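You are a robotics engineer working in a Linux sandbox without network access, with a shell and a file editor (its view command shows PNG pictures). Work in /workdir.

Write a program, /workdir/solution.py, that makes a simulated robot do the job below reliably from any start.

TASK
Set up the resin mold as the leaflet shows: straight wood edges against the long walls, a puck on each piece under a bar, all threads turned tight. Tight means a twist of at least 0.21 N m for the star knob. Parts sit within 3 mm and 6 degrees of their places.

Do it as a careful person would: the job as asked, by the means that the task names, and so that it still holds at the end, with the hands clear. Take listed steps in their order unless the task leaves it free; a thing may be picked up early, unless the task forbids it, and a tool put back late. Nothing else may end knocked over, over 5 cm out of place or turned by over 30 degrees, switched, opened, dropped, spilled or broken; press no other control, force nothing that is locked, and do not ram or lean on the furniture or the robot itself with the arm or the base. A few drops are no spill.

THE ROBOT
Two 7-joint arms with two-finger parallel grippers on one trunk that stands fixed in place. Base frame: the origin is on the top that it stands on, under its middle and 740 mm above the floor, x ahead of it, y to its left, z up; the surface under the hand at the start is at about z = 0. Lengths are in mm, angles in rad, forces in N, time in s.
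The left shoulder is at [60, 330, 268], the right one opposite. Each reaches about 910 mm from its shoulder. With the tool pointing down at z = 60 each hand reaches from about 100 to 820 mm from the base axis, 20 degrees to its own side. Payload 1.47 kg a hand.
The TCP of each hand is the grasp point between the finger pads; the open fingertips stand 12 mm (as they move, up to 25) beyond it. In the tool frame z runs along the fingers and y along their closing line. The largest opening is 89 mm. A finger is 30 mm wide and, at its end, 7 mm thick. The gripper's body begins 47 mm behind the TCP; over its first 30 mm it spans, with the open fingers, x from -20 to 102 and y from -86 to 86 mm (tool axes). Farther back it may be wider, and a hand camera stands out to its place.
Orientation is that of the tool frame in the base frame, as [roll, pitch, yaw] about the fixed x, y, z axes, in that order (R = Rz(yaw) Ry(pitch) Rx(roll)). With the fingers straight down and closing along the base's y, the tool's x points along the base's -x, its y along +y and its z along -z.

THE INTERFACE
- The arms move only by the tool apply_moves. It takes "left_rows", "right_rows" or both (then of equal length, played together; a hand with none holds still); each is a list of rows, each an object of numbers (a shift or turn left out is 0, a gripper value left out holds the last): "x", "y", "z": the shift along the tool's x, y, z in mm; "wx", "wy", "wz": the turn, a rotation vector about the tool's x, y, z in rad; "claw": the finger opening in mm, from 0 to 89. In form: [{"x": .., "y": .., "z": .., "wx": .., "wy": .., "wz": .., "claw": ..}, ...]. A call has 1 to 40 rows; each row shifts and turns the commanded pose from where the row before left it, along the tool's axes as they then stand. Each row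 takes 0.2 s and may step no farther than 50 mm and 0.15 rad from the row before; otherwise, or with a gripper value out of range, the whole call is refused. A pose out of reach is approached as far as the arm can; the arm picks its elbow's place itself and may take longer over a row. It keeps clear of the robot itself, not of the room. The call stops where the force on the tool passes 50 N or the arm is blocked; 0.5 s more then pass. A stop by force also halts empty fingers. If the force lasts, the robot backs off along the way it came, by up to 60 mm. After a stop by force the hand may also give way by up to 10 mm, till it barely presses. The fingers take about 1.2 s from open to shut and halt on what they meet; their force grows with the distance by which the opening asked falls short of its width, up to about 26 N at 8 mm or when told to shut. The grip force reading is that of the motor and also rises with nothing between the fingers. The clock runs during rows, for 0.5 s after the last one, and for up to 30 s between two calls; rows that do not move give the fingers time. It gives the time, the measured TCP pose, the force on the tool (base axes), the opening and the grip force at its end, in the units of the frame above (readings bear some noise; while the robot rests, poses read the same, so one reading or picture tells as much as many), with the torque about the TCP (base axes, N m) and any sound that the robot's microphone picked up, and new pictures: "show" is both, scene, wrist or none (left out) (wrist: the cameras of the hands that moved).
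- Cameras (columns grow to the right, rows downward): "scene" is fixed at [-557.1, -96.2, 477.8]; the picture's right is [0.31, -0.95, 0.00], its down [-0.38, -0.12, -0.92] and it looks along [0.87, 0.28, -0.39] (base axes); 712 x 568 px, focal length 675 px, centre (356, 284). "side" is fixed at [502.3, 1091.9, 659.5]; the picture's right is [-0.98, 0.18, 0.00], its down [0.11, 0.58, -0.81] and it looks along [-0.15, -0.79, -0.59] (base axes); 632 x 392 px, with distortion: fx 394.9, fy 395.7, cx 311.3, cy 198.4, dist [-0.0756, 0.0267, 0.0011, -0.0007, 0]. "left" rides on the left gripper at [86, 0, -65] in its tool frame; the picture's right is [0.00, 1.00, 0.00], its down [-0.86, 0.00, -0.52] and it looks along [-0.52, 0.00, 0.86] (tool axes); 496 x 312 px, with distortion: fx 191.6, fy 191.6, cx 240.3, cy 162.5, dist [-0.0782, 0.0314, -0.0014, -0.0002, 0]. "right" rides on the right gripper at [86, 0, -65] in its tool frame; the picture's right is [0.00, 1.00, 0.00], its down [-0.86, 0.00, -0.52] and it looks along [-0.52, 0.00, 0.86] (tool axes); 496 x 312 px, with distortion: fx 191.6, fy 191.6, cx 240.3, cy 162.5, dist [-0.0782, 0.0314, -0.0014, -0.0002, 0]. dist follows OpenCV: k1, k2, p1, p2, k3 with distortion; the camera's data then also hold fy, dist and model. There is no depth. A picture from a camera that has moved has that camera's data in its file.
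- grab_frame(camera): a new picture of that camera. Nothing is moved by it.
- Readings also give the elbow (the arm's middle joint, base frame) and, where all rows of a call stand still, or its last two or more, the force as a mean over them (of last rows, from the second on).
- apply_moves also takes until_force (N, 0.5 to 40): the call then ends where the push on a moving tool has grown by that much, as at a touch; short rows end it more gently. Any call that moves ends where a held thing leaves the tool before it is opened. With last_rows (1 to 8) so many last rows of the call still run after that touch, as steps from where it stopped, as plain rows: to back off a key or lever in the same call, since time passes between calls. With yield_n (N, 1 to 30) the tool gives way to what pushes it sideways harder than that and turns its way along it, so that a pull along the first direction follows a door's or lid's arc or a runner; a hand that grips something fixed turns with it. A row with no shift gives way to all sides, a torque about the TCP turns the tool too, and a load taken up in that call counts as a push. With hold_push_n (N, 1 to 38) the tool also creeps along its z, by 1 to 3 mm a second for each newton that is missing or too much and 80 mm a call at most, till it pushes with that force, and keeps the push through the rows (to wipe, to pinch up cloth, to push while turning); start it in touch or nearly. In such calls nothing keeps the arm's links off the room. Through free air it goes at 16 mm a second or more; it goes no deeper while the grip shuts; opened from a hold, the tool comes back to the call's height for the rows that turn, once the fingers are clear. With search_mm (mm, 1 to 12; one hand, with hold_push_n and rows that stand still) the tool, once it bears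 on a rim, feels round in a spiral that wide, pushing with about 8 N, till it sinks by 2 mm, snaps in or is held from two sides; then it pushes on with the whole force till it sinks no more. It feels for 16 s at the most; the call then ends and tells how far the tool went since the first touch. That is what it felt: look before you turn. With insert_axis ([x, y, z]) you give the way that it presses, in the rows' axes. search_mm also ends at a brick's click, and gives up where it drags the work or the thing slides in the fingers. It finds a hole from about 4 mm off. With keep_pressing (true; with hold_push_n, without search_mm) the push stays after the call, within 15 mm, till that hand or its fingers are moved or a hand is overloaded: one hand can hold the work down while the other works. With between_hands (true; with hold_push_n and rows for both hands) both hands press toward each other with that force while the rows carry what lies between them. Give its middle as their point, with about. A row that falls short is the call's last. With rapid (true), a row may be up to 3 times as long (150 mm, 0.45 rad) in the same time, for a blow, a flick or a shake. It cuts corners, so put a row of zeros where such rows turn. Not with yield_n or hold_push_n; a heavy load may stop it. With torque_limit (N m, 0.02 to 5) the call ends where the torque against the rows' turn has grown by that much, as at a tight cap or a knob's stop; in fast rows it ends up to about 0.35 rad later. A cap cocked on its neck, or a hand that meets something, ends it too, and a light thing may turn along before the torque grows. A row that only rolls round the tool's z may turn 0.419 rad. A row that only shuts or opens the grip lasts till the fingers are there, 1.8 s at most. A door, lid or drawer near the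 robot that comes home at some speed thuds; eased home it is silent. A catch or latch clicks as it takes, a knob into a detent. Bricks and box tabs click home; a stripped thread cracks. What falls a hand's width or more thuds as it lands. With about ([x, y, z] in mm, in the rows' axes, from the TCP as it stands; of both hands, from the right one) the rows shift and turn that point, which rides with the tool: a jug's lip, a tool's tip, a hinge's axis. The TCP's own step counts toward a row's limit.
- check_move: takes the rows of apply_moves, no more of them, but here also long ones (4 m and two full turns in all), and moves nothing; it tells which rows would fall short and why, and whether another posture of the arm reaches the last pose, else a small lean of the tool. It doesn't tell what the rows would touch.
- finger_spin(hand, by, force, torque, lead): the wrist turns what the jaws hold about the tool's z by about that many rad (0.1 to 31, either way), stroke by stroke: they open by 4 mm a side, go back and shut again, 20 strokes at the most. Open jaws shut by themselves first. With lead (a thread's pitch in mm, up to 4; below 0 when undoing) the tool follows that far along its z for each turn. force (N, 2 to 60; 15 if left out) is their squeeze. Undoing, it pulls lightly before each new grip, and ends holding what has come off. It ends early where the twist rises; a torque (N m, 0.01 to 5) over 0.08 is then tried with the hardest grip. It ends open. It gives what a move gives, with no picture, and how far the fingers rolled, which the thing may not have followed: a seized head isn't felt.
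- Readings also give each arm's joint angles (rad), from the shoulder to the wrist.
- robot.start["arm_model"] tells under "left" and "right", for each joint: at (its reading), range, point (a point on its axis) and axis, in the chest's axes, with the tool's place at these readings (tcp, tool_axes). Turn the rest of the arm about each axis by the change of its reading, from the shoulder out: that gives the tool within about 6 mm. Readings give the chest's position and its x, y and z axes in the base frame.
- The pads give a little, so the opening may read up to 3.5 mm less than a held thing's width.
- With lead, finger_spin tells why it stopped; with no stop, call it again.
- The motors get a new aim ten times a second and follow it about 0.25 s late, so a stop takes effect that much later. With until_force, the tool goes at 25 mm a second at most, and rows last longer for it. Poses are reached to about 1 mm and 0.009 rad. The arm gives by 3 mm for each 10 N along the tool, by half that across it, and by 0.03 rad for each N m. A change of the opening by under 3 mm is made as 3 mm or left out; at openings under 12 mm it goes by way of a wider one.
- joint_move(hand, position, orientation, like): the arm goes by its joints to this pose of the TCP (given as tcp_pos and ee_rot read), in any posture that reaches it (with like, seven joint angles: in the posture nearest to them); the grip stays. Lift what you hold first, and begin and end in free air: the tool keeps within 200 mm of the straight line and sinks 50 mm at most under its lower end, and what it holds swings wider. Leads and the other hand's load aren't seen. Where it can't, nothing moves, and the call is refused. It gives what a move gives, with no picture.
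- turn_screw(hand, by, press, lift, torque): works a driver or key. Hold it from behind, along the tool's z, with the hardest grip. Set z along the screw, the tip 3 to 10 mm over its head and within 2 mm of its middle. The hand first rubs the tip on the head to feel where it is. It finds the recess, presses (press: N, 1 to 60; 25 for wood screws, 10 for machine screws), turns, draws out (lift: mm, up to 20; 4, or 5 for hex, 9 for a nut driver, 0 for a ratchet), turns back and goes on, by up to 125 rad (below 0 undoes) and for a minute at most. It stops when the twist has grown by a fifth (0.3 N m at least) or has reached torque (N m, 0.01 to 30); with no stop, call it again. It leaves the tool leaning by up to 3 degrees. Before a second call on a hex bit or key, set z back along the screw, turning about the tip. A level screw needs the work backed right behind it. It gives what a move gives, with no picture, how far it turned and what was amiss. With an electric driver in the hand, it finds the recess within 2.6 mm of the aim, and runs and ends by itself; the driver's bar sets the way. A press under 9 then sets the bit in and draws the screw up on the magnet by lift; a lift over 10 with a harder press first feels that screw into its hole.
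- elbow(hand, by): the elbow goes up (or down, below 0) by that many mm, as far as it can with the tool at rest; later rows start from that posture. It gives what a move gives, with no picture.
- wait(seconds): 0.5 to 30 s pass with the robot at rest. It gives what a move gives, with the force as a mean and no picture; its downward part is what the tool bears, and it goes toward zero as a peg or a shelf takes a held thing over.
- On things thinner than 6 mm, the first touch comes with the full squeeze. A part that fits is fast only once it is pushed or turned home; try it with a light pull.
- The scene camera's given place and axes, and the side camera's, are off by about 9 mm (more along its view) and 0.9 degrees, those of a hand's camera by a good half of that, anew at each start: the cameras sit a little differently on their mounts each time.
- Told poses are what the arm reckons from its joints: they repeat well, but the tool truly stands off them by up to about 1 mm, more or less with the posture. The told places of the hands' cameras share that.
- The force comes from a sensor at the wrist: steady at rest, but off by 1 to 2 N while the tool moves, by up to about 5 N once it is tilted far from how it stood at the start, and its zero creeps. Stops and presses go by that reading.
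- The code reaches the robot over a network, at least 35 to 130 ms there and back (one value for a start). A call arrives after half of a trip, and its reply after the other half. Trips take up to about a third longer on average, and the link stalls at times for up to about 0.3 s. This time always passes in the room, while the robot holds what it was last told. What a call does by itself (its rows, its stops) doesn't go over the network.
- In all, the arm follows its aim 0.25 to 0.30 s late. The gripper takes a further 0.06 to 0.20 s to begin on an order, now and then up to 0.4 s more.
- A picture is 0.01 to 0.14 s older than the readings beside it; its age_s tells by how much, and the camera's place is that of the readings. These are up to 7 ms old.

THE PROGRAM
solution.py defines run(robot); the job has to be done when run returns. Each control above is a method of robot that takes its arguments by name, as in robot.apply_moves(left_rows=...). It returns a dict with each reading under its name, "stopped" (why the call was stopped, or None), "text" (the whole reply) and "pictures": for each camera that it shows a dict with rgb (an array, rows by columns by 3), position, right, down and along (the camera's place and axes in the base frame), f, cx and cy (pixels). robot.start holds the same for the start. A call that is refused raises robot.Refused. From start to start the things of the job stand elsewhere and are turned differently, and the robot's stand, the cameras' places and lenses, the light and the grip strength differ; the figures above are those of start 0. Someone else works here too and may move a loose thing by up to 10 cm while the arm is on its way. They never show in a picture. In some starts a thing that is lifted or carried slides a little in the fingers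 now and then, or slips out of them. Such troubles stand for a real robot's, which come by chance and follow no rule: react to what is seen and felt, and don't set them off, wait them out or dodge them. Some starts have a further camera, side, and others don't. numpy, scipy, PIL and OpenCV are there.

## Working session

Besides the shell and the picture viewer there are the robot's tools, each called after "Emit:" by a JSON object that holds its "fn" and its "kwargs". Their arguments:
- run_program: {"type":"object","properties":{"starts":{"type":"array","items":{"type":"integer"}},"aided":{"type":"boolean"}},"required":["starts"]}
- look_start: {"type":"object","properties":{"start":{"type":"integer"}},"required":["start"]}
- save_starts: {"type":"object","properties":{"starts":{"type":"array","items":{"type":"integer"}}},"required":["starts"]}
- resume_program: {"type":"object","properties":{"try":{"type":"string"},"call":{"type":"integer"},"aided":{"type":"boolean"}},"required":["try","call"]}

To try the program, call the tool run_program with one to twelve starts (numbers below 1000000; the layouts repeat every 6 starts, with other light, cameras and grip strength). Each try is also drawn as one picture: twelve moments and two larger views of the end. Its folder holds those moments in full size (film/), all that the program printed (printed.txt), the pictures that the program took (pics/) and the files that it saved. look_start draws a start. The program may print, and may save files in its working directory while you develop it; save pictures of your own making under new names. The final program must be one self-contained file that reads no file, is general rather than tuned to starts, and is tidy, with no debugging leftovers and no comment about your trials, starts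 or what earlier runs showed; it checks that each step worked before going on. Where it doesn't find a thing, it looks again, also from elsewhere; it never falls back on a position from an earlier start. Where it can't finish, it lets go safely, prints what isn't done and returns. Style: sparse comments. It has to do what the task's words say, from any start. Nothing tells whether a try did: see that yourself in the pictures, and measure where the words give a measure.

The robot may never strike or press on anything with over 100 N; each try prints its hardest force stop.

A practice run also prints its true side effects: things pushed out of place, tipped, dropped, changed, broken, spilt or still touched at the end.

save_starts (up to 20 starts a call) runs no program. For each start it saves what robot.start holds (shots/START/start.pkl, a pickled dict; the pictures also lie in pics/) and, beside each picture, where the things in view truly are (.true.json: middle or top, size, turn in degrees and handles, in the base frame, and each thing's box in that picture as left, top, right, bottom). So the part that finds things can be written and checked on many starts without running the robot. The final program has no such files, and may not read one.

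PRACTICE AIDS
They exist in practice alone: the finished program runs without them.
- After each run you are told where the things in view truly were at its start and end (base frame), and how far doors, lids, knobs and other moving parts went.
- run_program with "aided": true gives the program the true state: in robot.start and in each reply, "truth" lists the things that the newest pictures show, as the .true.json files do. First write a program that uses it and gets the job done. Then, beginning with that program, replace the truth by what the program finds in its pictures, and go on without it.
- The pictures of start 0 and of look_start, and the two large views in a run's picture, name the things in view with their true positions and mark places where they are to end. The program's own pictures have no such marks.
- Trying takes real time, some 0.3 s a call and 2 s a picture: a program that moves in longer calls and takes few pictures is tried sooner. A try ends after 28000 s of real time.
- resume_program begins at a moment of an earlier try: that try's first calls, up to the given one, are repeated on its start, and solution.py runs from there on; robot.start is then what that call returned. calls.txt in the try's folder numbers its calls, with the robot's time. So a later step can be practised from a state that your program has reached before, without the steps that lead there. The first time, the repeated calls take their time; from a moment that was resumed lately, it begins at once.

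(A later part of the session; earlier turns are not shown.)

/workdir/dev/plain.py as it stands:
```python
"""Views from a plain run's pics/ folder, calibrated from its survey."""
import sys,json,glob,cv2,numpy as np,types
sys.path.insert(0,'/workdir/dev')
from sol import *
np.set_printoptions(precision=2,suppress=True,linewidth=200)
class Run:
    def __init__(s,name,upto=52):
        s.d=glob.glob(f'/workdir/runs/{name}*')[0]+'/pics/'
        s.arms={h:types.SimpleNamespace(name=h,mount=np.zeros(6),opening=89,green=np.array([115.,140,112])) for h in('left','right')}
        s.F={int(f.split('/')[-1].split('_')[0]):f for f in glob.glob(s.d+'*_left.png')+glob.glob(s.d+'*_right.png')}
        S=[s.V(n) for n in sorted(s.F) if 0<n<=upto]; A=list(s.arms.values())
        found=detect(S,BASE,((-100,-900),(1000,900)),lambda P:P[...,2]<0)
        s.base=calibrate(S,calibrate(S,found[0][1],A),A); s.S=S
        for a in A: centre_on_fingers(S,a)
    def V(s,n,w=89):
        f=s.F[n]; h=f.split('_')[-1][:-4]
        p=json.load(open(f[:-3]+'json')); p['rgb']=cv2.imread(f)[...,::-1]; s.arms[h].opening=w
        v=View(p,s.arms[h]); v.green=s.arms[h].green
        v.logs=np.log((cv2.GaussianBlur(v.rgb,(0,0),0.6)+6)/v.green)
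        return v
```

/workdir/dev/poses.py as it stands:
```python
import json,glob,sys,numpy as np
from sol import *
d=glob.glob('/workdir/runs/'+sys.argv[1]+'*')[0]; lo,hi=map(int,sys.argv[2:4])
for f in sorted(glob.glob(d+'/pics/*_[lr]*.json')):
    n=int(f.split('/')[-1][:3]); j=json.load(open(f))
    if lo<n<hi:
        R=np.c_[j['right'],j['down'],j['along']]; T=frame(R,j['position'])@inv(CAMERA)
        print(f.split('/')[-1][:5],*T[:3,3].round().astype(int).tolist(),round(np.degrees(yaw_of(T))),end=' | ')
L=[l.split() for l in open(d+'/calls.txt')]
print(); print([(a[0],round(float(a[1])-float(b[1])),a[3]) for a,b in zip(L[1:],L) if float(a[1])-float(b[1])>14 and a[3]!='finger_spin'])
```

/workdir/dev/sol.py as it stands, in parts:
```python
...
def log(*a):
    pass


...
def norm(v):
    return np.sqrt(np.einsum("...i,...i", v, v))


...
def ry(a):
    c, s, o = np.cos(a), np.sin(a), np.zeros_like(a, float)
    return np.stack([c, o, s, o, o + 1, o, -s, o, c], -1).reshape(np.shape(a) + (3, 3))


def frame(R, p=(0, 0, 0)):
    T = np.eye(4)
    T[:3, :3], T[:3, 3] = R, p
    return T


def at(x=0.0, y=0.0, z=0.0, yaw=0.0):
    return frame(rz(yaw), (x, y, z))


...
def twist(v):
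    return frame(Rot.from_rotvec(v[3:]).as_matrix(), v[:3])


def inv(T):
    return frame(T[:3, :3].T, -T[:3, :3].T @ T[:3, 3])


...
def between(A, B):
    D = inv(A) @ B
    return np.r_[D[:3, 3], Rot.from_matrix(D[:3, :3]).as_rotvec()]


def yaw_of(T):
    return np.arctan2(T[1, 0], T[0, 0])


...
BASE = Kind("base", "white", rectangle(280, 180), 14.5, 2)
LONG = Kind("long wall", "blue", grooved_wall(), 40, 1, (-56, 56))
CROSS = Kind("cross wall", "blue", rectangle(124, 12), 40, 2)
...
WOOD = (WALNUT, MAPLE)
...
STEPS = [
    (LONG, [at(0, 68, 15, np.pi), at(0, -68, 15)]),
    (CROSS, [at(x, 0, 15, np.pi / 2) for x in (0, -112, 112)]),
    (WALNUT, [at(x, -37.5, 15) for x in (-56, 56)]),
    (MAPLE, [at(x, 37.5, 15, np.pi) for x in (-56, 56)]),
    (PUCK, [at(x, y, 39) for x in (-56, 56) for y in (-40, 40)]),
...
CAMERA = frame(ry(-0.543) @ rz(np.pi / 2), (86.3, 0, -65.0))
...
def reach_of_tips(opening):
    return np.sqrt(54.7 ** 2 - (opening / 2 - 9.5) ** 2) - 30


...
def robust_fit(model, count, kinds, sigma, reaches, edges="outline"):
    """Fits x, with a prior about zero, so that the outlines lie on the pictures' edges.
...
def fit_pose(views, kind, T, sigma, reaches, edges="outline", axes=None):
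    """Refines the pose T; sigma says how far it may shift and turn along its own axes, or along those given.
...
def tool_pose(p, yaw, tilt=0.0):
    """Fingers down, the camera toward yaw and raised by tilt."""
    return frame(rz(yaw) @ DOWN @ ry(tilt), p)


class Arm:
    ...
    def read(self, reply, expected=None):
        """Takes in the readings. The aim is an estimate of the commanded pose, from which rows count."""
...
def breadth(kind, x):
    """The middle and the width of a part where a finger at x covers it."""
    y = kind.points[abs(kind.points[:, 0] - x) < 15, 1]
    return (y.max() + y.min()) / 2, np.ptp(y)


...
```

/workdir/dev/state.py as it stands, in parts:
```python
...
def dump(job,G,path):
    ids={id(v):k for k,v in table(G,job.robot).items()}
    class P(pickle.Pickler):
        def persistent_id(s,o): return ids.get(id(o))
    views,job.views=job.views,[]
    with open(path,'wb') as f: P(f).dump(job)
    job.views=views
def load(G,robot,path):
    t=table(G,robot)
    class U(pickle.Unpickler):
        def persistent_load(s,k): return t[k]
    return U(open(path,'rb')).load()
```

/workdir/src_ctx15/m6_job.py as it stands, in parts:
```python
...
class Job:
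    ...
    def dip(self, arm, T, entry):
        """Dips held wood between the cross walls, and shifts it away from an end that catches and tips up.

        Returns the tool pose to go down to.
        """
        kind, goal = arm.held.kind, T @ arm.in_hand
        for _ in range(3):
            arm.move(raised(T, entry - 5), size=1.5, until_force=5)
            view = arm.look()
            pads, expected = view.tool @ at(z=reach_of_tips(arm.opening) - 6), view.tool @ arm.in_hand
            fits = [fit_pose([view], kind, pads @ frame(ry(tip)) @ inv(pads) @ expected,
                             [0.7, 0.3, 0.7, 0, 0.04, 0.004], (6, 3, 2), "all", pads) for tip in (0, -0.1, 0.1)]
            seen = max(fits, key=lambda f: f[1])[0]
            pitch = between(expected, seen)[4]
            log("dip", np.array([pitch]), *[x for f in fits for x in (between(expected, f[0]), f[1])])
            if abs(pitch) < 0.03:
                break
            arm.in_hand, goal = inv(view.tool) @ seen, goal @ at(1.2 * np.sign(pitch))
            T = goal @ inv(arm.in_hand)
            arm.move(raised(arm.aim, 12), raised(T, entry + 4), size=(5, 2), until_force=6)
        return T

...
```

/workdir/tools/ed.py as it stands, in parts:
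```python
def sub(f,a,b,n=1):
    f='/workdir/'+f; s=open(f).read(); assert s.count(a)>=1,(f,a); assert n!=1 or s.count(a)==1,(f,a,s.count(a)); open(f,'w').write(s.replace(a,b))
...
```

```bash
cd /workdir; grep -h "dip" runs/046_start*/log.txt | cut -c1-220; ls runs/046_start108 | head; ls runs/046_start108/pics | head -5; cat dev/x_bias.py
```

```text
c203 p67 dip [0.01] [-0.5 -0.0 0.3|-0 9 -0] 67 [-0.3 -0.0 0.1|0 5 0] 64 [-0.7 0.0 0.6|0 14 -1] 66
c239 p76 dip [0] [-0.4 0.1 0.5|-0 2 -1] 63 [-0.3 0.1 0.4|-0 -1 -0] 62 [-0.4 0.2 0.6|0 6 -1] 59
c274 p85 dip [0] [-0.4 0.0 0.4|0 3 1] 72 [-0.2 -0.0 0.2|0 -1 1] 71 [0.3 0.2 0.8|0 26 -2] 65
c311 p94 dip [0.01] [-0.4 -0.0 0.5|0 5 1] 73 [-0.9 -0.2 -0.4|-0 -33 1] 57 [0.2 0.0 0.8|0 22 1] 66
c193 p60 dip [0] [-0.0 0.1 0.0|-0 1 1] 68 [0.1 0.0 -0.1|0 -1 1] 68 [-0.2 0.1 0.2|-0 5 0] 68
c277 p78 dip [0.09] [-1.2 -0.1 0.7|-0 82 1] 63 [-1.1 -0.2 0.7|-0 77 1] 60 [-1.4 -0.0 1.0|-0 91 -0] 69
c280 p79 dip [0] [-0.2 0.0 0.0|-0 3 -0] 39 [0.3 -0.2 -0.4|0 -15 1] 39 [-0.6 0.1 0.4|-0 15 -1] 38
c315 p88 dip [0.06] [-2.6 -0.2 0.5|1 62 2] 77 [-2.3 -0.2 -0.0|0 49 1] 63 [-2.7 -0.2 0.8|1 68 2] 77
c318 p89 dip [0.01] [-0.2 -0.0 0.1|0 5 1] 77 [-0.0 -0.0 -0.3|0 -3 1] 72 [-0.3 -0.0 0.3|0 11 1] 78
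c373 p103 dip [0] [-0.1 -0.0 0.1|-0 -1 1] 86 [-1.4 -0.3 -0.7|-0 -43 3] 59 [-0.2 -0.0 0.3|-0 1 1] 88
c194 p60 dip [0.01] [-0.2 0.0 0.2|0 3 1] 67 [-0.0 -0.0 0.0|0 -1 1] 63 [-0.5 0.1 0.5|0 9 -0] 70
c229 p69 dip [0.01] [0.9 -0.0 0.7|-0 -27 0] 43 [1.3 -0.1 0.5|-0 -36 1] 44 [-0.6 0.1 0.7|0 12 -0] 59
c263 p78 dip [0.01] [-0.4 0.0 0.4|0 6 1] 77 [-0.2 -0.0 0.2|0 2 2] 71 [0.3 0.1 1.0|0 34 -0] 58
c298 p87 dip [-0.06] [0.6 -0.1 -0.4|-2 -63 1] 48 [0.4 -0.2 -0.5|-2 -57 1] 49 [0.8 -0.1 -0.3|-2 -68 2] 47
c301 p88 dip [-0.01] [0.1 0.0 -0.1|-1 -7 2] 46 [-0.1 -0.1 -0.2|-0 -1 1] 44 [0.2 0.0 0.0|-1 -11 2] 44
c174 p54 dip [0.01] [-0.4 -0.0 0.2|0 7 1] 70 [-0.3 -0.1 0.1|0 4 1] 70 [-0.5 -0.0 0.4|0 10 0] 70
c207 p63 dip [0.06] [-1.3 -0.2 1.5|0 62 3] 69 [-1.2 -0.3 1.4|0 59 3] 70 [-1.4 -0.2 1.6|-0 65 2] 70
c210 p64 dip [0.01] [-0.3 0.0 0.3|-0 5 1] 67 [-0.2 0.0 0.2|-0 2 1] 65 [-0.5 0.1 0.4|0 9 0] 69
c243 p73 dip [0.08] [-1.4 -0.2 0.9|0 76 3] 67 [-0.9 -0.2 1.3|0 54 3] 55 [-1.7 -0.2 1.1|0 82 3] 65
c246 p74 dip [0] [-0.3 0.0 0.3|-0 3 2] 66 [-0.1 0.0 0.2|-0 -0 2] 64 [-0.5 0.1 0.4|-0 8 1] 59
c279 p83 dip [0] [-0.2 0.0 0.2|0 4 1] 71 [-0.1 -0.0 0.1|0 2 1] 67 [-0.4 0.1 0.4|0 8 1] 71
calls.txt
film
film.png
log.txt
pics
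pics.pkl
printed.txt
solution.py
state108.pkl
state129.pkl
000_left.json
000_left.png
000_right.json
000_right.png
000_scene.json
_fit,_place=Job.fit,Job.place_of
def _f(self,arm,grasp,stop):
    import itertools
    self.bias_x=0
    import os
    if arm.held.kind in WOOD and os.getcwd()[-3:] in ('108','111'):
        self.k=getattr(self,'k',-1)+1; self.bias_x=[2.0,-2.0,-2.6,1.6][self.k%4]; log('bias',self.bias_x,grasp.pose[:3,3],grasp.pose[0,0])
    try: return _fit(self,arm,grasp,stop)
    finally: self.bias_x=0
def _p(self,kind,slot): return _place(self,kind,slot)@at(getattr(self,'bias_x',0)*(kind in WOOD))
Job.fit,Job.place_of=_f,_p
```

```bash
cd /workdir/dev; cat > t_dip2.py <<'E'
from plain import *
import sol,pickle,os
def poses(R):
    out={}
    for n,f in sorted(R.F.items()):
        j=json.load(open(f[:-3]+'json')); out[n]=frame(np.c_[j['right'],j['down'],j['along']],j['position'])@inv(CAMERA)
    return out
data=[]
for name in sys.argv[1:]:
    R=Run(name); P=poses(R); N=sorted(P)
    for i,n in enumerate(N):
        z=P[n][2,3]
        if i>2 and 91<z<100 and 80<P[N[i+1]][2,3]<z-5 and P[N[i-1]][2,3]>130 and norm(P[n][:2,3]-R.base[:2,3])<120:
            best=None; views={}
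            for kind in WOOD:
                for off in (0,-5,5):
                    y,w=breadth(kind,12+off); v=R.V(n,w-1.5)
                    for flip in (0,np.pi):
                        ih=inv(tool_pose((12+off,y,11),flip,0)@at(z=-reach_of_tips(w)))
                        T,c=fit_pose([v],kind,v.tool@ih,[2,.5,1,.002,.01,.004],(6,3,2),'all')
                        if not best or c>best[0]: best=c,kind,w,flip,inv(v.tool)@T
            c,kind,w,flip,ih=best
            if c<35: print(name,n,'skip',c); continue
            k=i+1; dips=[]
            while 80<P[N[k]][2,3]<90: dips.append((N[k],R.V(N[k],w-1.5))); k+=1
            data.append((name,n,kind.name,w,flip,ih,c,R.V(n,w-1.5),dips)); print(name,n,kind.name,flip,c,[d[0] for d in dips])
pickle.dump(data,open('/tmp/dips_%s.pkl'%sys.argv[1],'wb'))
E
export OMP_NUM_THREADS=1; for s in 113 114 115 116 117 118; do python t_dip2.py 047_start$s > /tmp/o$s 2>&1 & done; wait; cat /tmp/o11[3-8]; ls ../runs/046_start108/pics | wc -l; nproc
```

```text
047_start113 198 walnut piece 3.141592653589793 78 [201]
047_start113 238 walnut piece 3.141592653589793 80 [241]
047_start113 274 maple piece 3.141592653589793 88 [278]
047_start113 313 maple piece 3.141592653589793 84 [316]
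047_start114 203 walnut piece 3.141592653589793 65 [206]
047_start114 291 skip 24
047_start114 327 maple piece 3.141592653589793 41 [330]
047_start114 383 maple piece 3.141592653589793 85 [386]
047_start115 271 walnut piece 3.141592653589793 50 [274]
047_start115 307 walnut piece 3.141592653589793 72 [311]
047_start115 346 maple piece 3.141592653589793 82 [349, 352]
047_start115 473 maple piece 3.141592653589793 75 [476]
047_start116 202 walnut piece 3.141592653589793 39 [206, 209]
047_start116 248 walnut piece 0 58 [252, 255, 258]
047_start116 301 walnut piece 0 63 [305, 308, 311]
047_start116 354 walnut piece 0 61 [357, 360, 363]
047_start116 407 walnut piece 0 68 [410, 413, 417]
047_start116 462 walnut piece 0 67 [466]
047_start116 499 maple piece 3.141592653589793 40 [502]
047_start116 553 maple piece 3.141592653589793 40 [556]
047_start117 184 walnut piece 3.141592653589793 66 [188]
047_start117 219 walnut piece 3.141592653589793 85 [222]
047_start117 253 maple piece 3.141592653589793 85 [256]
047_start117 287 maple piece 3.141592653589793 81 [290]
047_start118 199 walnut piece 3.141592653589793 69 [202]
047_start118 239 walnut piece 3.141592653589793 65 [243]
047_start118 275 maple piece 3.141592653589793 78 [278]
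047_start118 358 maple piece 3.141592653589793 75 [361]
220
1
```

```bash
cd /workdir/dev; python - <<'E'
s=open('t_dip2.py').read()
s=s.replace("for flip in (0,np.pi):","for flip,tilt in itertools.product((0,np.pi),(0,.26)):").replace("tool_pose((12+off,y,11),flip,0)","tool_pose((12+off,y,11+15*np.sin(tilt)),flip,tilt)").replace("best=c,kind,w,flip,","best=c,kind,w,(round(flip),tilt),").replace("80<P[N[k]][2,3]<90","80<P[N[k]][2,3]<91")
open('t_dip2.py','w').write(s)
E
export OMP_NUM_THREADS=1; for s in 047_start11{3..8} 046_start{107,108,109,111}; do python t_dip2.py $s > /tmp/o$s 2>&1 ; done; cat /tmp/o04[67]*
```

```text
046_start107 233 walnut piece (3, 0) 66 [237, 238]
046_start107 272 walnut piece (3, 0) 59 [275, 276]
046_start107 309 maple piece (3, 0) 89 [313, 314]
046_start107 349 maple piece (3, 0) 89 [352, 353]
046_start108 218 walnut piece (3, 0) 71 [222, 223]
046_start108 309 walnut piece (3, 0.26) 46 [313, 316, 317]
046_start108 349 maple piece (3, 0.26) 77 [352, 355, 357]
046_start108 410 maple piece (3, 0) 88 [413, 414]
046_start109 223 walnut piece (3, 0) 71 [226, 227]
046_start109 261 walnut piece (3, 0) 66 [264, 265]
046_start109 297 maple piece (3, 0) 88 [300, 301]
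046_start109 334 skip 31
046_start111 203 walnut piece (3, 0) 73 [206, 207]
046_start111 239 walnut piece (3, 0) 75 [242, 245, 246]
046_start111 277 maple piece (3, 0) 91 [280, 284, 285]
046_start111 316 maple piece (3, 0) 85 [319, 320]
047_start113 198 walnut piece (3, 0) 78 [201]
047_start113 238 walnut piece (3, 0) 80 [241]
047_start113 274 maple piece (3, 0) 88 [278]
047_start113 313 maple piece (3, 0) 84 [316]
047_start114 203 walnut piece (3, 0) 65 [206]
047_start114 291 walnut piece (3, 0.26) 61 [294]
047_start114 327 maple piece (3, 0.26) 82 [330]
047_start114 383 maple piece (3, 0) 85 [386]
047_start115 271 walnut piece (3, 0) 50 [274]
047_start115 307 walnut piece (3, 0) 72 [311]
047_start115 346 maple piece (3, 0) 82 [349, 352]
047_start115 473 maple piece (3, 0) 75 [476]
047_start116 202 walnut piece (3, 0.26) 70 [206, 209]
047_start116 248 walnut piece (0, 0) 58 [252, 255, 258]
047_start116 301 walnut piece (0, 0) 63 [305, 308, 311]
047_start116 354 walnut piece (0, 0) 61 [357, 360, 363]
047_start116 407 walnut piece (0, 0) 68 [410, 413, 417]
047_start116 462 walnut piece (0, 0) 67 [466]
047_start116 499 maple piece (3, 0.26) 78 [502]
047_start116 553 maple piece (3, 0.26) 79 [556]
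047_start117 184 walnut piece (3, 0) 66 [188]
047_start117 219 walnut piece (3, 0) 85 [222]
047_start117 253 maple piece (3, 0) 85 [256]
047_start117 287 maple piece (3, 0) 81 [290]
047_start118 199 walnut piece (3, 0) 69 [202]
047_start118 239 walnut piece (3, 0) 65 [243]
047_start118 275 maple piece (3, 0) 78 [278]
047_start118 358 maple piece (3, 0) 75 [361]
```

```bash
cd /workdir/dev; cat > t_dip3.py <<'E'
from plain import *
import sol,pickle
K={k.name:k for k in WOOD}
_me=sol.model_edges
def me(kind,eye,edges,corners):
    if edges!='face': return _me(kind,eye,edges,corners)
    A=list(_me(kind,eye,'all',corners)); keep=A[0][:,2]>kind.height/2
    return [a[keep] for a in A]
sol.model_edges=me
for f in sorted(glob.glob('/tmp/dips_*')):
    for name,n,kn,w,flip,ih,c,v0,dips in pickle.load(open(f,'rb')):
        kind=K[kn]
        for m,v in dips:
            pads,expected=v.tool@at(z=reach_of_tips(w)-6),v.tool@ih
            out=[]
            for edges in ('all','face'):
                fits=[fit_pose([v],kind,pads@frame(ry(tip))@inv(pads)@expected,[0.7,0.3,0.7,0,0.04,0.004],(6,3,2),edges,pads) for tip in (0,-.1,.1)]
                firm=fit_pose([v],kind,expected,[.5,.3,.3,0,.002,.004],(3,2),edges,pads)[1]
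                out.append(f'{edges} firm {firm:3d} '+' '.join('%4d/%2d'%(1000*between(expected,f[0])[4],f[1]) for f in fits))
            print(name[-3:],m,kn[0],flip[0],int(flip[1]>0),*out,sep=' | ')
E
OMP_NUM_THREADS=1 python t_dip3.py
```

```text
107 | 237 | w | 3 | 0 | all firm  62    7/66    3/65   12/64 | face firm  60    6/64    2/63   11/60
107 | 238 | w | 3 | 0 | all firm  58    8/66    4/66   12/64 | face firm  57    7/65    4/63   13/60
107 | 275 | w | 3 | 0 | all firm  66    1/65   -1/62    6/62 | face firm  58    0/59   -1/59    6/58
107 | 276 | w | 3 | 0 | all firm  61    3/66    0/63    7/66 | face firm  55    1/58   -1/56    6/61
107 | 313 | m | 3 | 0 | all firm  72    6/77    3/71   31/65 | face firm  70    8/75    2/69   12/72
107 | 314 | m | 3 | 0 | all firm  72    6/78    2/73   25/64 | face firm  70    6/77    2/71    9/75
107 | 352 | m | 3 | 0 | all firm  69    3/73  -78/54   20/64 | face firm  69    4/73  -78/54    6/74
107 | 353 | m | 3 | 0 | all firm  69    3/74  -36/59   21/63 | face firm  70    4/75  -76/56    6/75
108 | 222 | w | 3 | 0 | all firm  65   -1/64   -4/62    1/65 | face firm  61   -2/61   -5/59    0/60
108 | 223 | w | 3 | 0 | all firm  64   -1/63   -4/62    2/65 | face firm  59   -2/60   -4/59    1/60
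108 | 313 | w | 3 | 1 | all firm   5   92/57   80/47   96/57 | face firm   6   91/43   77/41  101/48
108 | 316 | w | 3 | 1 | all firm  19   85/41    0/37   96/38 | face firm  20   82/41   70/38   96/39
108 | 317 | w | 3 | 1 | all firm  22   86/41   -6/26   95/43 | face firm  22   85/40   65/28   94/41
108 | 352 | m | 3 | 1 | all firm  45   59/77   47/63   66/76 | face firm  45   62/77   56/77   67/75
108 | 355 | m | 3 | 1 | all firm  43   61/77   51/69   92/87 | face firm  43   65/78   59/77   93/71
108 | 357 | m | 3 | 1 | all firm  43   61/77   48/67   92/86 | face firm  43   65/78   57/77   93/70
108 | 413 | m | 3 | 0 | all firm  82    0/82  -41/58    2/83 | face firm  68    5/73  -41/58    7/72
108 | 414 | m | 3 | 0 | all firm  83    0/84  -41/56    3/84 | face firm  69    5/71  -41/56    7/73
109 | 226 | w | 3 | 0 | all firm  68    6/68   -1/67    9/67 | face firm  64    5/66   -2/63    9/64
109 | 227 | w | 3 | 0 | all firm  69    3/67   -2/67    9/65 | face firm  65    0/63   -3/64    8/63
109 | 264 | w | 3 | 0 | all firm  51  -31/42  -39/44   10/57 | face firm  47  -31/41  -38/44   10/56
109 | 265 | w | 3 | 0 | all firm  51  -31/42  -39/45   27/38 | face firm  50  -29/42  -40/42    9/56
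109 | 300 | m | 3 | 0 | all firm  70    5/74    0/72   36/57 | face firm  69    5/75    1/74   10/75
109 | 301 | m | 3 | 0 | all firm  69    3/75    0/70   36/55 | face firm  69    5/74    0/73    9/75
111 | 206 | w | 3 | 0 | all firm  66    8/68    5/68   11/67 | face firm  65    8/66    5/66   11/65
111 | 207 | w | 3 | 0 | all firm  67    8/67    5/68   11/67 | face firm  66    8/65    5/66   11/65
111 | 242 | w | 3 | 0 | all firm  27   56/68   53/68   60/63 | face firm  26   57/62   53/63   60/63
111 | 245 | w | 3 | 0 | all firm  28   58/63   55/64   61/62 | face firm  25   58/60   54/61   61/59
111 | 246 | w | 3 | 0 | all firm  28   58/62   55/63   61/64 | face firm  26   57/59   53/60   60/60
111 | 280 | m | 3 | 0 | all firm  32   77/69  -69/33   84/65 | face firm  16   83/61  -65/28   87/63
111 | 284 | m | 3 | 0 | all firm  17   78/61   55/38   83/64 | face firm  16   77/56   61/38   84/64
111 | 285 | m | 3 | 0 | all firm  14   79/61   54/37   83/65 | face firm  14   78/58   17/27   84/64
111 | 319 | m | 3 | 0 | all firm  68    3/70    0/69    7/73 | face firm  68    4/71    1/69    8/72
111 | 320 | m | 3 | 0 | all firm  69    4/71    0/70    8/72 | face firm  70    5/71    1/72    8/72
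113 | 201 | w | 3 | 0 | all firm  69    4/67    1/68    8/69 | face firm  67    3/67    0/67    7/66
113 | 241 | w | 3 | 0 | all firm  70    1/68   -2/68    5/69 | face firm  64    1/67   -2/65    4/66
113 | 278 | m | 3 | 0 | all firm  73    2/74   -2/73    6/76 | face firm  71    3/75   -1/72    6/74
113 | 316 | m | 3 | 0 | all firm  71    2/73    0/71    5/74 | face firm  70    2/71  -41/57    5/73
114 | 206 | w | 3 | 0 | all firm  65    4/69    1/65    8/70 | face firm  64    3/65    0/62    7/67
114 | 294 | w | 3 | 1 | all firm  55   -3/51  -13/56   19/57 | face firm  54   -3/50  -13/54   19/54
114 | 330 | m | 3 | 1 | all firm  79    1/80   -6/79    8/80 | face firm  79    1/80   -6/79    8/80
114 | 386 | m | 3 | 0 | all firm  72    1/72  -29/63    5/76 | face firm  68    3/72  -29/66    7/69
115 | 274 | w | 3 | 0 | all firm  47  -39/68  -44/70   12/45 | face firm  41  -39/57  -50/63   13/39
115 | 311 | w | 3 | 0 | all firm  61    5/66    0/61    9/68 | face firm  59    2/60   -2/57    8/62
115 | 349 | m | 3 | 0 | all firm  32   84/66  -87/35   87/65 | face firm  15   89/56 -136/23   92/56
115 | 352 | m | 3 | 0 | all firm  20   87/54  -47/26   91/54 | face firm  15   88/53  -30/19   92/56
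115 | 476 | m | 3 | 0 | all firm  70    0/69   -4/70    6/67 | face firm  57    5/59    0/59   11/58
116 | 206 | w | 3 | 1 | all firm  47  -13/59  -26/56   -1/48 | face firm  43  -12/56  -26/55   -1/48
116 | 209 | w | 3 | 1 | all firm  58   -3/54  -17/52    8/67 | face firm  54   -3/51  -17/50    7/54
116 | 252 | w | 0 | 0 | all firm  52    1/52   63/52   39/43 | face firm  50    0/49    3/50   -1/49
116 | 255 | w | 0 | 0 | all firm  65    1/65    4/65   -1/64 | face firm  45    0/45    1/46   -3/46
116 | 258 | w | 0 | 0 | all firm  53    0/52   69/54   26/37 | face firm  51   -1/51    1/50   -3/51
116 | 305 | w | 0 | 0 | all firm  53    0/53   54/55   -5/42 | face firm  52    0/52    3/51   -2/52
116 | 308 | w | 0 | 0 | all firm  69    0/68    3/68   -1/69 | face firm  50   -3/52    0/50   -5/50
116 | 311 | w | 0 | 0 | all firm  51   -3/51   48/56   29/55 | face firm  49   -3/49    0/49   -6/48
116 | 357 | w | 0 | 0 | all firm  50    0/50   42/55   -3/51 | face firm  48   -1/48    1/48   -3/48
116 | 360 | w | 0 | 0 | all firm  55  -15/66  -12/63  -36/68 | face firm  34  -19/48   21/36  -34/48
116 | 363 | w | 0 | 0 | all firm  35  -20/48   37/52  -23/49 | face firm  33  -20/46   20/37  -23/46
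116 | 410 | w | 0 | 0 | all firm  51    1/51   61/52   -1/51 | face firm  51    1/51    3/51   -1/51
116 | 413 | w | 0 | 0 | all firm  67    2/69    5/68    0/64 | face firm  53   -1/54    1/54   -3/55
116 | 417 | w | 0 | 0 | all firm  52    0/52   50/53   -2/52 | face firm  50    0/50    1/50   -3/50
116 | 466 | w | 0 | 0 | all firm  53    0/53   49/56   -2/54 | face firm  50    0/50    2/51   -3/53
116 | 502 | m | 3 | 1 | all firm  79    3/78   -2/79   10/78 | face firm  79    3/78   -2/79   10/78
116 | 556 | m | 3 | 1 | all firm  79    2/79   -3/79    9/79 | face firm  79    2/79   -3/79    9/79
117 | 188 | w | 3 | 0 | all firm  45   15/68   12/68   18/68 | face firm  45   14/65   11/66   17/64
117 | 222 | w | 3 | 0 | all firm  68    1/68   -1/68    5/68 | face firm  65    0/65   -1/64    3/66
117 | 256 | m | 3 | 0 | all firm  54   19/72   15/73   22/70 | face firm  53   18/72   16/71   22/70
117 | 290 | m | 3 | 0 | all firm  63    1/64   -1/62    6/66 | face firm  64    4/64    0/64    7/66
118 | 202 | w | 3 | 0 | all firm  62    4/62    2/62   40/41 | face firm  62    3/61    1/60   21/45
118 | 243 | w | 3 | 0 | all firm  50    8/55    3/53   13/54 | face firm  50    9/51    2/51   13/52
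118 | 278 | m | 3 | 0 | all firm  64   21/75   17/75   24/73 | face firm  53   24/69   -8/60   27/67
118 | 361 | m | 3 | 0 | all firm  70    2/69    0/69    6/67 | face firm  66    7/66    2/65   10/65
```

```bash
cd /workdir; python - <<'E'
import sys; sys.path.insert(0,'tools')
from ed import *
sub('src/m6_job.py','''            seen = max(fits, key=lambda f: f[1])[0]
            pitch = between(expected, seen)[4]
            log("dip", np.array([pitch]), *[x for f in fits for x in (between(expected, f[0]), f[1])])
            if abs(pitch) < 0.03:
''','''            seen, count = max(fits, key=lambda f: f[1])
            level = fit_pose([view], kind, expected, [0.5, 0.3, 0.3, 0, 0.002, 0.004], (3, 2), "all", pads)[1]
            pitch = between(expected, seen)[4]
            log("dip", np.array([pitch]), count, level)
            if abs(pitch) < 0.03 or count < 1.35 * level:
''')
E
cd dev; python poses.py 047_start115 100 215; cd ..; python tools/sheet.py 047_start115 3 1.2 125:211
```

```text
103_l 418 84 146 41 | 106_l 420 86 126 41 | 112_l 419 85 134 40 | 117_l 419 85 133 40 | 125_l 418 85 147 40 | 128_l 569 289 147 59 | 132_l 567 286 79 59 | 138_l 387 144 147 -50 | 141_l 385 142 101 -49 | 147_l 384 143 110 -49 | 154_l 386 143 110 -49 | 158_l 569 289 147 59 | 167_l 567 289 156 59 | 171_l 371 120 241 60 | 173_l 553 262 192 60 | 176_l 568 287 146 59 | 180_l 566 286 78 59 | 185_l 386 144 146 -49 | 189_l 386 141 101 -49 | 194_l 386 141 109 -49 | 200_l 386 140 110 -49 | 205_l 386 141 110 -49 | 211_l 385 143 147 -49 | 214_l 613 233 146 52 | 
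[('23', 18, 'joint_move'), ('444', 18, 'joint_move'), ('530', 21, 'joint_move')]
```

View /workdir/view/a.png

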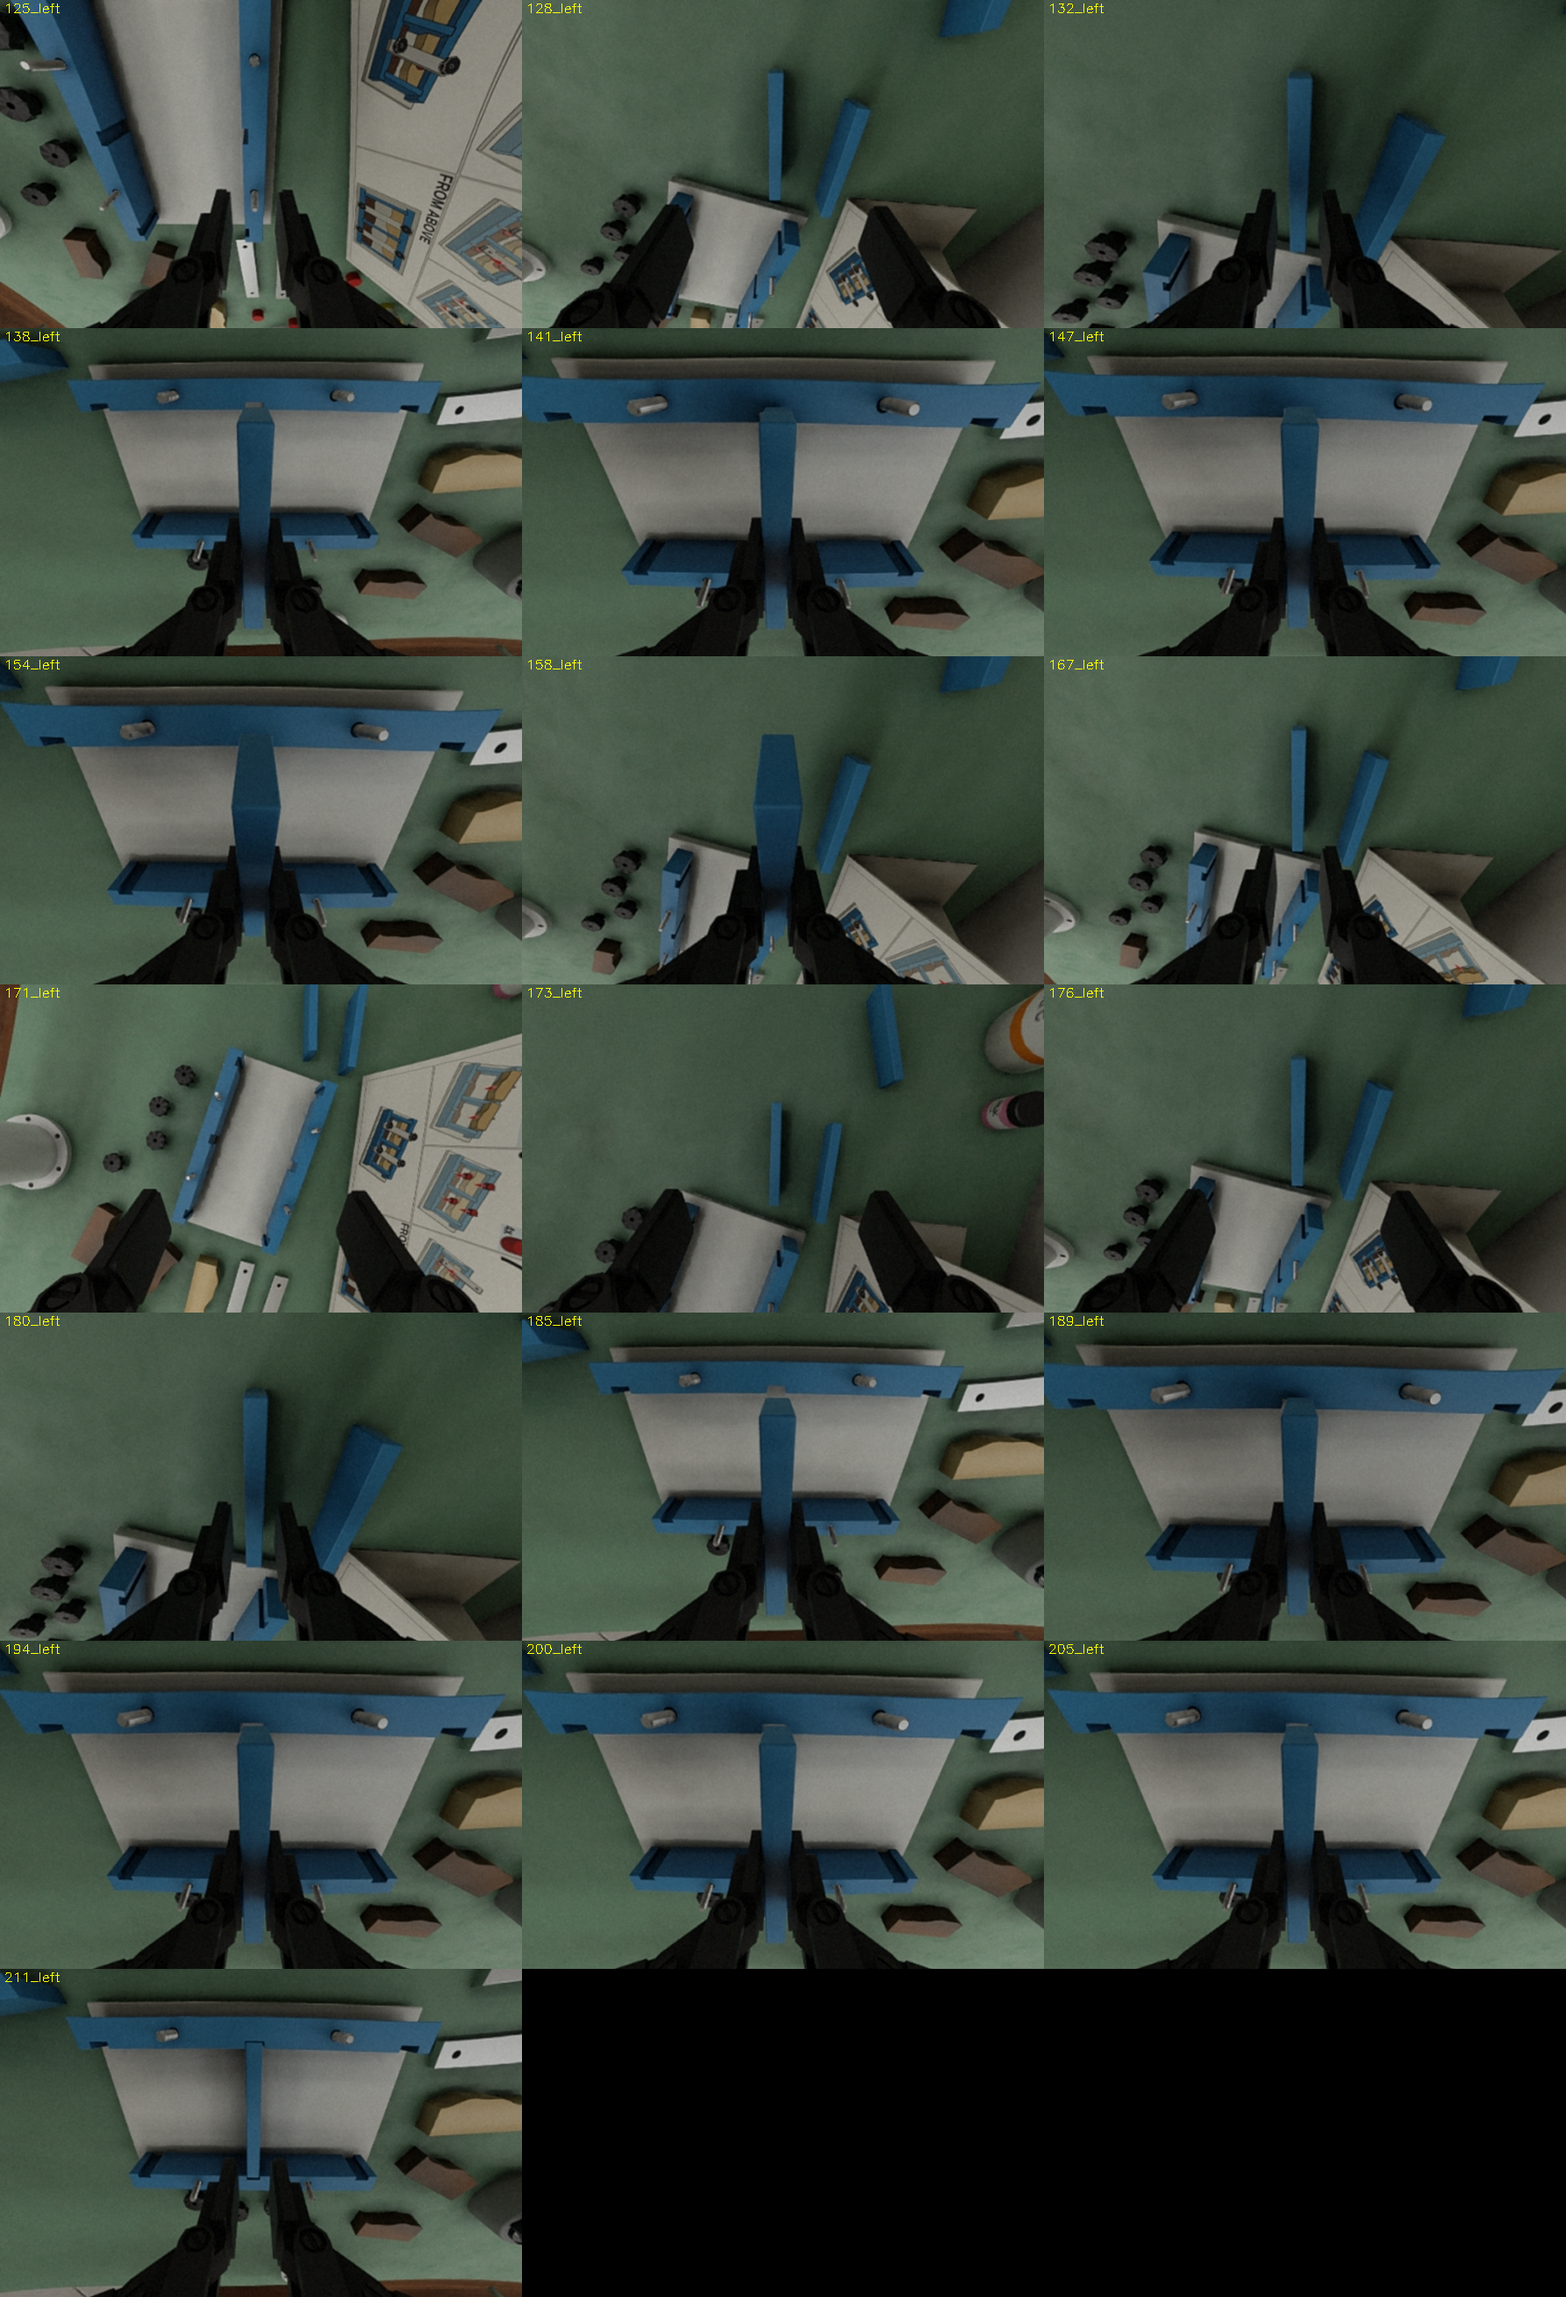

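```bash
cd /workdir; sed -n 193,222p src/m3_vision.py; sed -n 563,589p src/m6_job.py; grep -n "def survey" -A48 src/m6_job.py; grep -n "def look\b" -A25 src/m5_arm.py; grep -n "bias" src/*.py
```

```text
def calibrate(views, base, arms):
    """Finds how each camera sits on its hand, and the base's pose, from the base's outline."""
    first = {arm.name: 3 + 6 * i for i, arm in enumerate(arms)}
    old = np.concatenate([np.zeros(3)] + [arm.mount for arm in arms])

    def model(y):
        T = base @ at(y[0], y[1], 0, y[2])
        return [(v, v.told @ twist((old + y)[first[v.hand]:][:6]), T) for v in views]

    sigma = [10, 10, 0.05] + [6, 6, 10, 0.012, 0.012, 0.012] * len(arms)
    x = robust_fit(model, len(sigma), [BASE] * len(views), sigma, (12, 8, 4, 2, 2), "top")[0]
    for arm in arms:
        arm.mount[:] = (old + x)[first[arm.name]:][:6]
    return base @ at(x[0], x[1], 0, x[2])


def centre_on_fingers(views, arm):
    """Shifts a camera's mount sideways till the open fingers' inner edges lie evenly about the tool's middle."""
    across = OPEN / 2 + np.arange(-8, 8, 0.1)
    P = np.array([[[(-15, side * y, z) for y in across] for z in range(-18, 7, 2)] for side in (1, -1)])
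    light = np.array([sample(v.rgb, v.project(apply(v.tool, P))).sum(-1) for v in views if v.hand == arm.name])
    edges = across[(light[..., :-10] - light[..., 10:]).argmax(-1)]
    log("fingers", arm.name, np.median(edges[:, 0] - edges[:, 1]) / 2)
    arm.mount[0] -= np.median(edges[:, 0] - edges[:, 1]) / 2


# ---------------------------------------------------------------- finding parts

WORTH = np.array([1, -1, -0.2])  # of the three votes on a ballot

    def measure_mold(self, view, guesses=()):
        """Refits the base and the walls and bars that sit loosely on it, also from guesses at a new place.

        Tells whether the picture bears the result out.
        """
        world = self.world
        walls = [p for p in world.parts if p.kind in (LONG, CROSS, BAR) and p.slot is not None]

        def fit(base, slack, reaches):
            def model(y):
                T = base @ twist(y[:6])
                poses = [T @ p.slot @ at(dx, dy, 0, turn) for p, (dx, dy, turn) in zip(walls, y[6:].reshape(-1, 3))]
                return [(view, view.pose, pose) for pose in (T, *poses)]

            sigma = [slack, slack, 0.5, 0.001, 0.001, 0.01 * slack] + [0.4, 0.4, 0.005] * len(walls)
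            return (base, *robust_fit(model, len(sigma), [BASE] + [p.kind for p in walls], sigma, reaches, "top"))

        fits = [fit(world.base, 1, (6, 3, 2))] + [fit(T, 8, (12, 8, 4, 2)) for T in guesses]
        base, x, spread, count = max(fits, key=lambda f: f[3])
        log("base", between(world.base, base @ twist(x[:6])), count, spread[:2], *[f[3] for f in fits[:len(guesses) * 9]])
        if count < 40 or spread[:2].max() > 0.93:
            return False
        world.move_base(base @ at(x[0], x[1], 0, x[5]))
        for wall, (dx, dy, turn) in zip(walls, x[6:].reshape(-1, 3)):
            wall.pose = world.base @ wall.slot @ at(dx, dy, 0, turn)
        return True

236:    def survey(self):
237-        world = self.world
238-        for arm in self.arms:
239-            self.views.append(View(self.robot.start["pictures"][arm.name], arm))
240-            arm.claw(OPEN)
241-            if arm.pose[2, 3] < 325:
242-                arm.glide(raised(arm.pose, 330 - arm.pose[2, 3]))
243-        for spot in ((320, 160), (440, 80), (240, 280)):
244-            self.look_around(np.radians([150, 60, -30, -120]), spot)
245-            found = detect(self.views, BASE, ((-100, -900), (1000, 900)), lambda P: P[..., 2] < 0)
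246-            if found and found[0][0] > 1.2:
247-                world.base = calibrate(self.views, found[0][1], self.arms)
248-                world.leaflet = find_leaflet(self.views, world.base)
249-                if world.leaflet is not None:
250-                    break
251-        else:
252-            raise Trouble("the base or the leaflet was not found")
253-        if world.base[:2, 1] @ world.leaflet[:2, 1] < 0:
254-            world.base = world.base @ at(yaw=np.pi)
255-        self.update_parts()
256-        for arm in self.arms:
257-            for k, distance in enumerate((215, 260, 215, 260)):
258-                heading = yaw_of(world.base) + k * np.pi / 2
259-                try:
260-                    self.views.append(self.look_at(world.base[:3, 3], distance, [arm], heading))
261-                except Trouble:
262-                    continue
263-        world.base = calibrate(self.views, world.base, self.arms)
264-        for arm in self.arms:
265-            centre_on_fingers(self.views, arm)
266-        self.take_stock()
267-        world.map_fixtures()
268-        self.views = []
269-
270-    def update_parts(self):
271-        """Keeps the parts that are certain, and seeks the others in the pictures at hand."""
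272-        world = self.world
273-        world.parts = [p for p in world.parts if p.sure]
274-        world.map_table(self.views)
275-        inside = world.cells[world.inset > 0]
276-        hints = []
277-        for kind, slots in STEPS:
278-            missing = len(slots) - sum(p.kind is kind for p in world.parts)
279-            for score, T in detect(self.views, kind, (inside.min(0), inside.max(0)), world.taken) if missing else ():
280-                if missing and score > 0.9 and world.taken(apply(T, lifted(kind.inside, 1))).mean() < 0.15:
281-                    world.parts.append(self.settle(kind, T))
282-                    missing -= 1
283-                elif missing:
284-                    hints.append(T[:2, 3])
315:    def look(self):
316-        view = View(self.rows([{}], show="wrist")["pictures"][self.name], self)
317-        self.bias += 0.3 * (self.pose - view.tool)[:3, 3]
318-        return view
319-
320-
321-def crowding(gap):
322-    return (np.maximum(0, 50 - gap) / 20) ** 2
323-
324-
325-def shortest(Q, passable, budget):
326-    """The shortest way from Q[0] to Q[1] over the other postures; only promising steps are checked."""
327-    length = norm((Q[:, None] - Q) * SWEEP)
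328-    length = 0.3 + length + 0.15 * length ** 2
329-    checked = {}
330-    while len(checked) < budget:
331-        parent = dijkstra(length, indices=0, return_predecessors=True)[1]
332-        if parent[1] < 0:
333-            break
334-        path = [1]
335-        while path[0]:
336-            path.insert(0, parent[path[0]])
337-        for i, j in zip(path, path[1:]):
338-            if (i, j) not in checked:
339-                checked[i, j] = passable(Q[i], Q[j])
340-            if not checked[i, j]:
src/m5_arm.py:21:        self.bias = np.zeros(3)  # of the read position, against that told with pictures
src/m5_arm.py:31:                          reply[f"{self.name}_tcp_pos"] - self.bias)
src/m5_arm.py:317:        self.bias += 0.3 * (self.pose - view.tool)[:3, 3]
```

```bash
cd /workdir/dev; python poses.py 047_start115 0 70; cat > t_c.py <<'E'
from plain import *
R=Run('047_start115',52)
print({h:a.mount*[1,1,1,1e3,1e3,1e3] for h,a in R.arms.items()},R.base[:2,3],np.degrees(yaw_of(R.base)))
base=R.base
if base[0,0]>0: base=base@at(yaw=np.pi)
slots=[at(0,68,15),at(0,-68,15,np.pi)]
print(STEPS[0][1],STEPS[1][1][0])
slots=STEPS[0][1]
y,w=breadth(CROSS,0)
for n in (138,141,147,185,189,194,200,205,211):
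    v=R.V(n,w-1.5 if n<211 else w+5)
    def model(y):
        T=base@twist(y[:6]); return [(v,v.pose,p) for p in (T,*[T@s@at(dx,dy,0,t) for s,(dx,dy,t) in zip(slots,y[6:].reshape(-1,3))])]
    x,sp,c=robust_fit(model,12,[BASE,LONG,LONG],[1.5,1.5,.5,.001,.001,.01]+[.4,.4,.005]*2,(6,3,2),'top')
    B=base@twist(x[:6]); W=[m[2] for m in model(x)[1:]]
    ih=inv(tool_pose((0,0,18),0,0)@at(z=-reach_of_tips(w)))
    T,k=fit_pose([v],CROSS,v.tool@ih,[2,1,1,.004,.02,.008],(6,3,2),'all')
    S=[inv(B)@t for t in W]
    print(n,'base',x[:6]*[1,1,1,1e3,1e3,1e3],c,'walls',x[6:]*[1,1,1e3,1,1,1e3],'held',between(v.tool@ih,T)*[1,1,1,1e3,1e3,1e3],k,'in base',(inv(B)@T)[:3,3])
E
OMP_NUM_THREADS=1 python t_c.py
```

```text
008_l 318 159 329 -150 | 013_r 320 -161 330 150 | 015_l 321 159 328 -60 | 018_r 320 -161 330 60 | 021_l 322 162 328 30 | 023_r 320 -160 329 -30 | 026_l 319 162 329 120 | 028_r 320 -161 330 -120 | 031_l 401 172 126 -120 | 033_l 384 174 171 -90 | 036_l 368 115 126 60 | 038_l 384 113 171 90 | 043_r 390 143 131 180 | 046_r 355 159 171 -30 | 048_r 353 125 126 30 | 051_r 400 114 171 120 | 054_l 583 337 191 60 | 058_l 177 48 191 180 | 061_l 306 -191 191 -120 | 063_l 241 -43 191 -120 | 066_l 210 243 191 180 | 068_l 470 458 146 -103 | 
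[('23', 18, 'joint_move'), ('444', 18, 'joint_move'), ('530', 21, 'joint_move')]
{'left': array([-0.81,  7.4 ,  8.48, -2.8 ,  2.46, -7.85]), 'right': array([ 1.85, -0.89, -9.96, -6.35,  1.85, -2.09])} [383.8  143.31] 41.14177878137285
[array([[-1., -0.,  0.,  0.],
       [ 0., -1.,  0., 68.],
       [ 0.,  0.,  1., 15.],
       [ 0.,  0.,  0.,  1.]]), array([[  1.,  -0.,   0.,   0.],
       [  0.,   1.,   0., -68.],
       [  0.,   0.,   1.,  15.],
       [  0.,   0.,   0.,   1.]])] [[ 0. -1.  0.  0.]
 [ 1.  0.  0.  0.]
 [ 0.  0.  1. 15.]
 [ 0.  0.  0.  1.]]
138 base [-0.98 -0.06 -0.38 -0.19 -0.43 -3.26] 445 walls [ 0.56 -0.03 -7.11 -0.21 -0.12 -3.4 ] held [ 1.38  0.13 -0.32 -0.11  6.81  0.43] 42 in base [ -1.39   2.83 104.27]
141 base [-0.92 -0.29 -0.51 -0.52 -0.5  -3.81] 399 walls [ 0.53 -0.03 -6.56 -0.16 -0.1  -5.38] held [ 1.2   0.12 -0.39 -0.09  8.38  0.34] 42 in base [ 1.07  3.34 58.9 ]
147 base [-1.05 -0.04 -0.32 -0.34 -0.5  -2.88] 414 walls [ 0.58 -0.06 -7.66 -0.22 -0.16 -4.34] held [ 1.31  0.05 -0.43 -0.04 -4.42  0.42] 41 in base [ 0.93  2.33 67.08]
185 base [-1.22 -0.06 -0.25 -0.33 -0.29 -1.96] 458 walls [ 0.57 -0.49 -3.38  0.01 -0.32 -3.11] held [-0.87  0.12 -0.35 -0.1  11.16  0.7 ] 44 in base [ -0.73   0.25 103.66]
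189 base [-1.07 -0.18 -0.32 -0.63 -0.36 -2.01] 287 walls [ 0.55 -0.56 -3.98  0.09 -0.25 -2.3 ] held [-1.1   0.12 -0.21 -0.09  5.48  0.32] 38 in base [ 1.22  2.43 58.85]
194 base [-1.    0.22 -0.36 -0.57 -0.22 -1.77] 291 walls [ 0.24 -0.62 -0.52  0.24 -0.29 -3.5 ] held [-1.05  0.09 -0.09 -0.07  1.66  0.11] 42 in base [ 0.88  1.7  66.49]
200 base [-0.64  0.39 -0.36 -0.6  -0.32 -1.23] 295 walls [ 0.21 -0.64 -0.78  0.2  -0.31 -3.96] held [-1.19  0.06 -0.15 -0.05  1.25  0.41] 42 in base [ 0.92  2.19 67.17]
205 base [-0.73  0.2  -0.34 -0.57 -0.25 -1.74] 421 walls [ 0.21 -0.59  0.07  0.31 -0.34 -3.39] held [-0.87  0.06 -0.35 -0.06  7.27  0.33] 42 in base [ 0.02  2.11 67.1 ]
211 base [-0.71  0.13 -0.18 -0.42 -0.07 -1.58] 442 walls [ 0.16 -0.57  0.19  0.22 -0.33 -2.57] held [-0.06 -2.55 -0.08  1.62  1.13 -6.27] 14 in base [  2.41   0.74 104.6 ]
```

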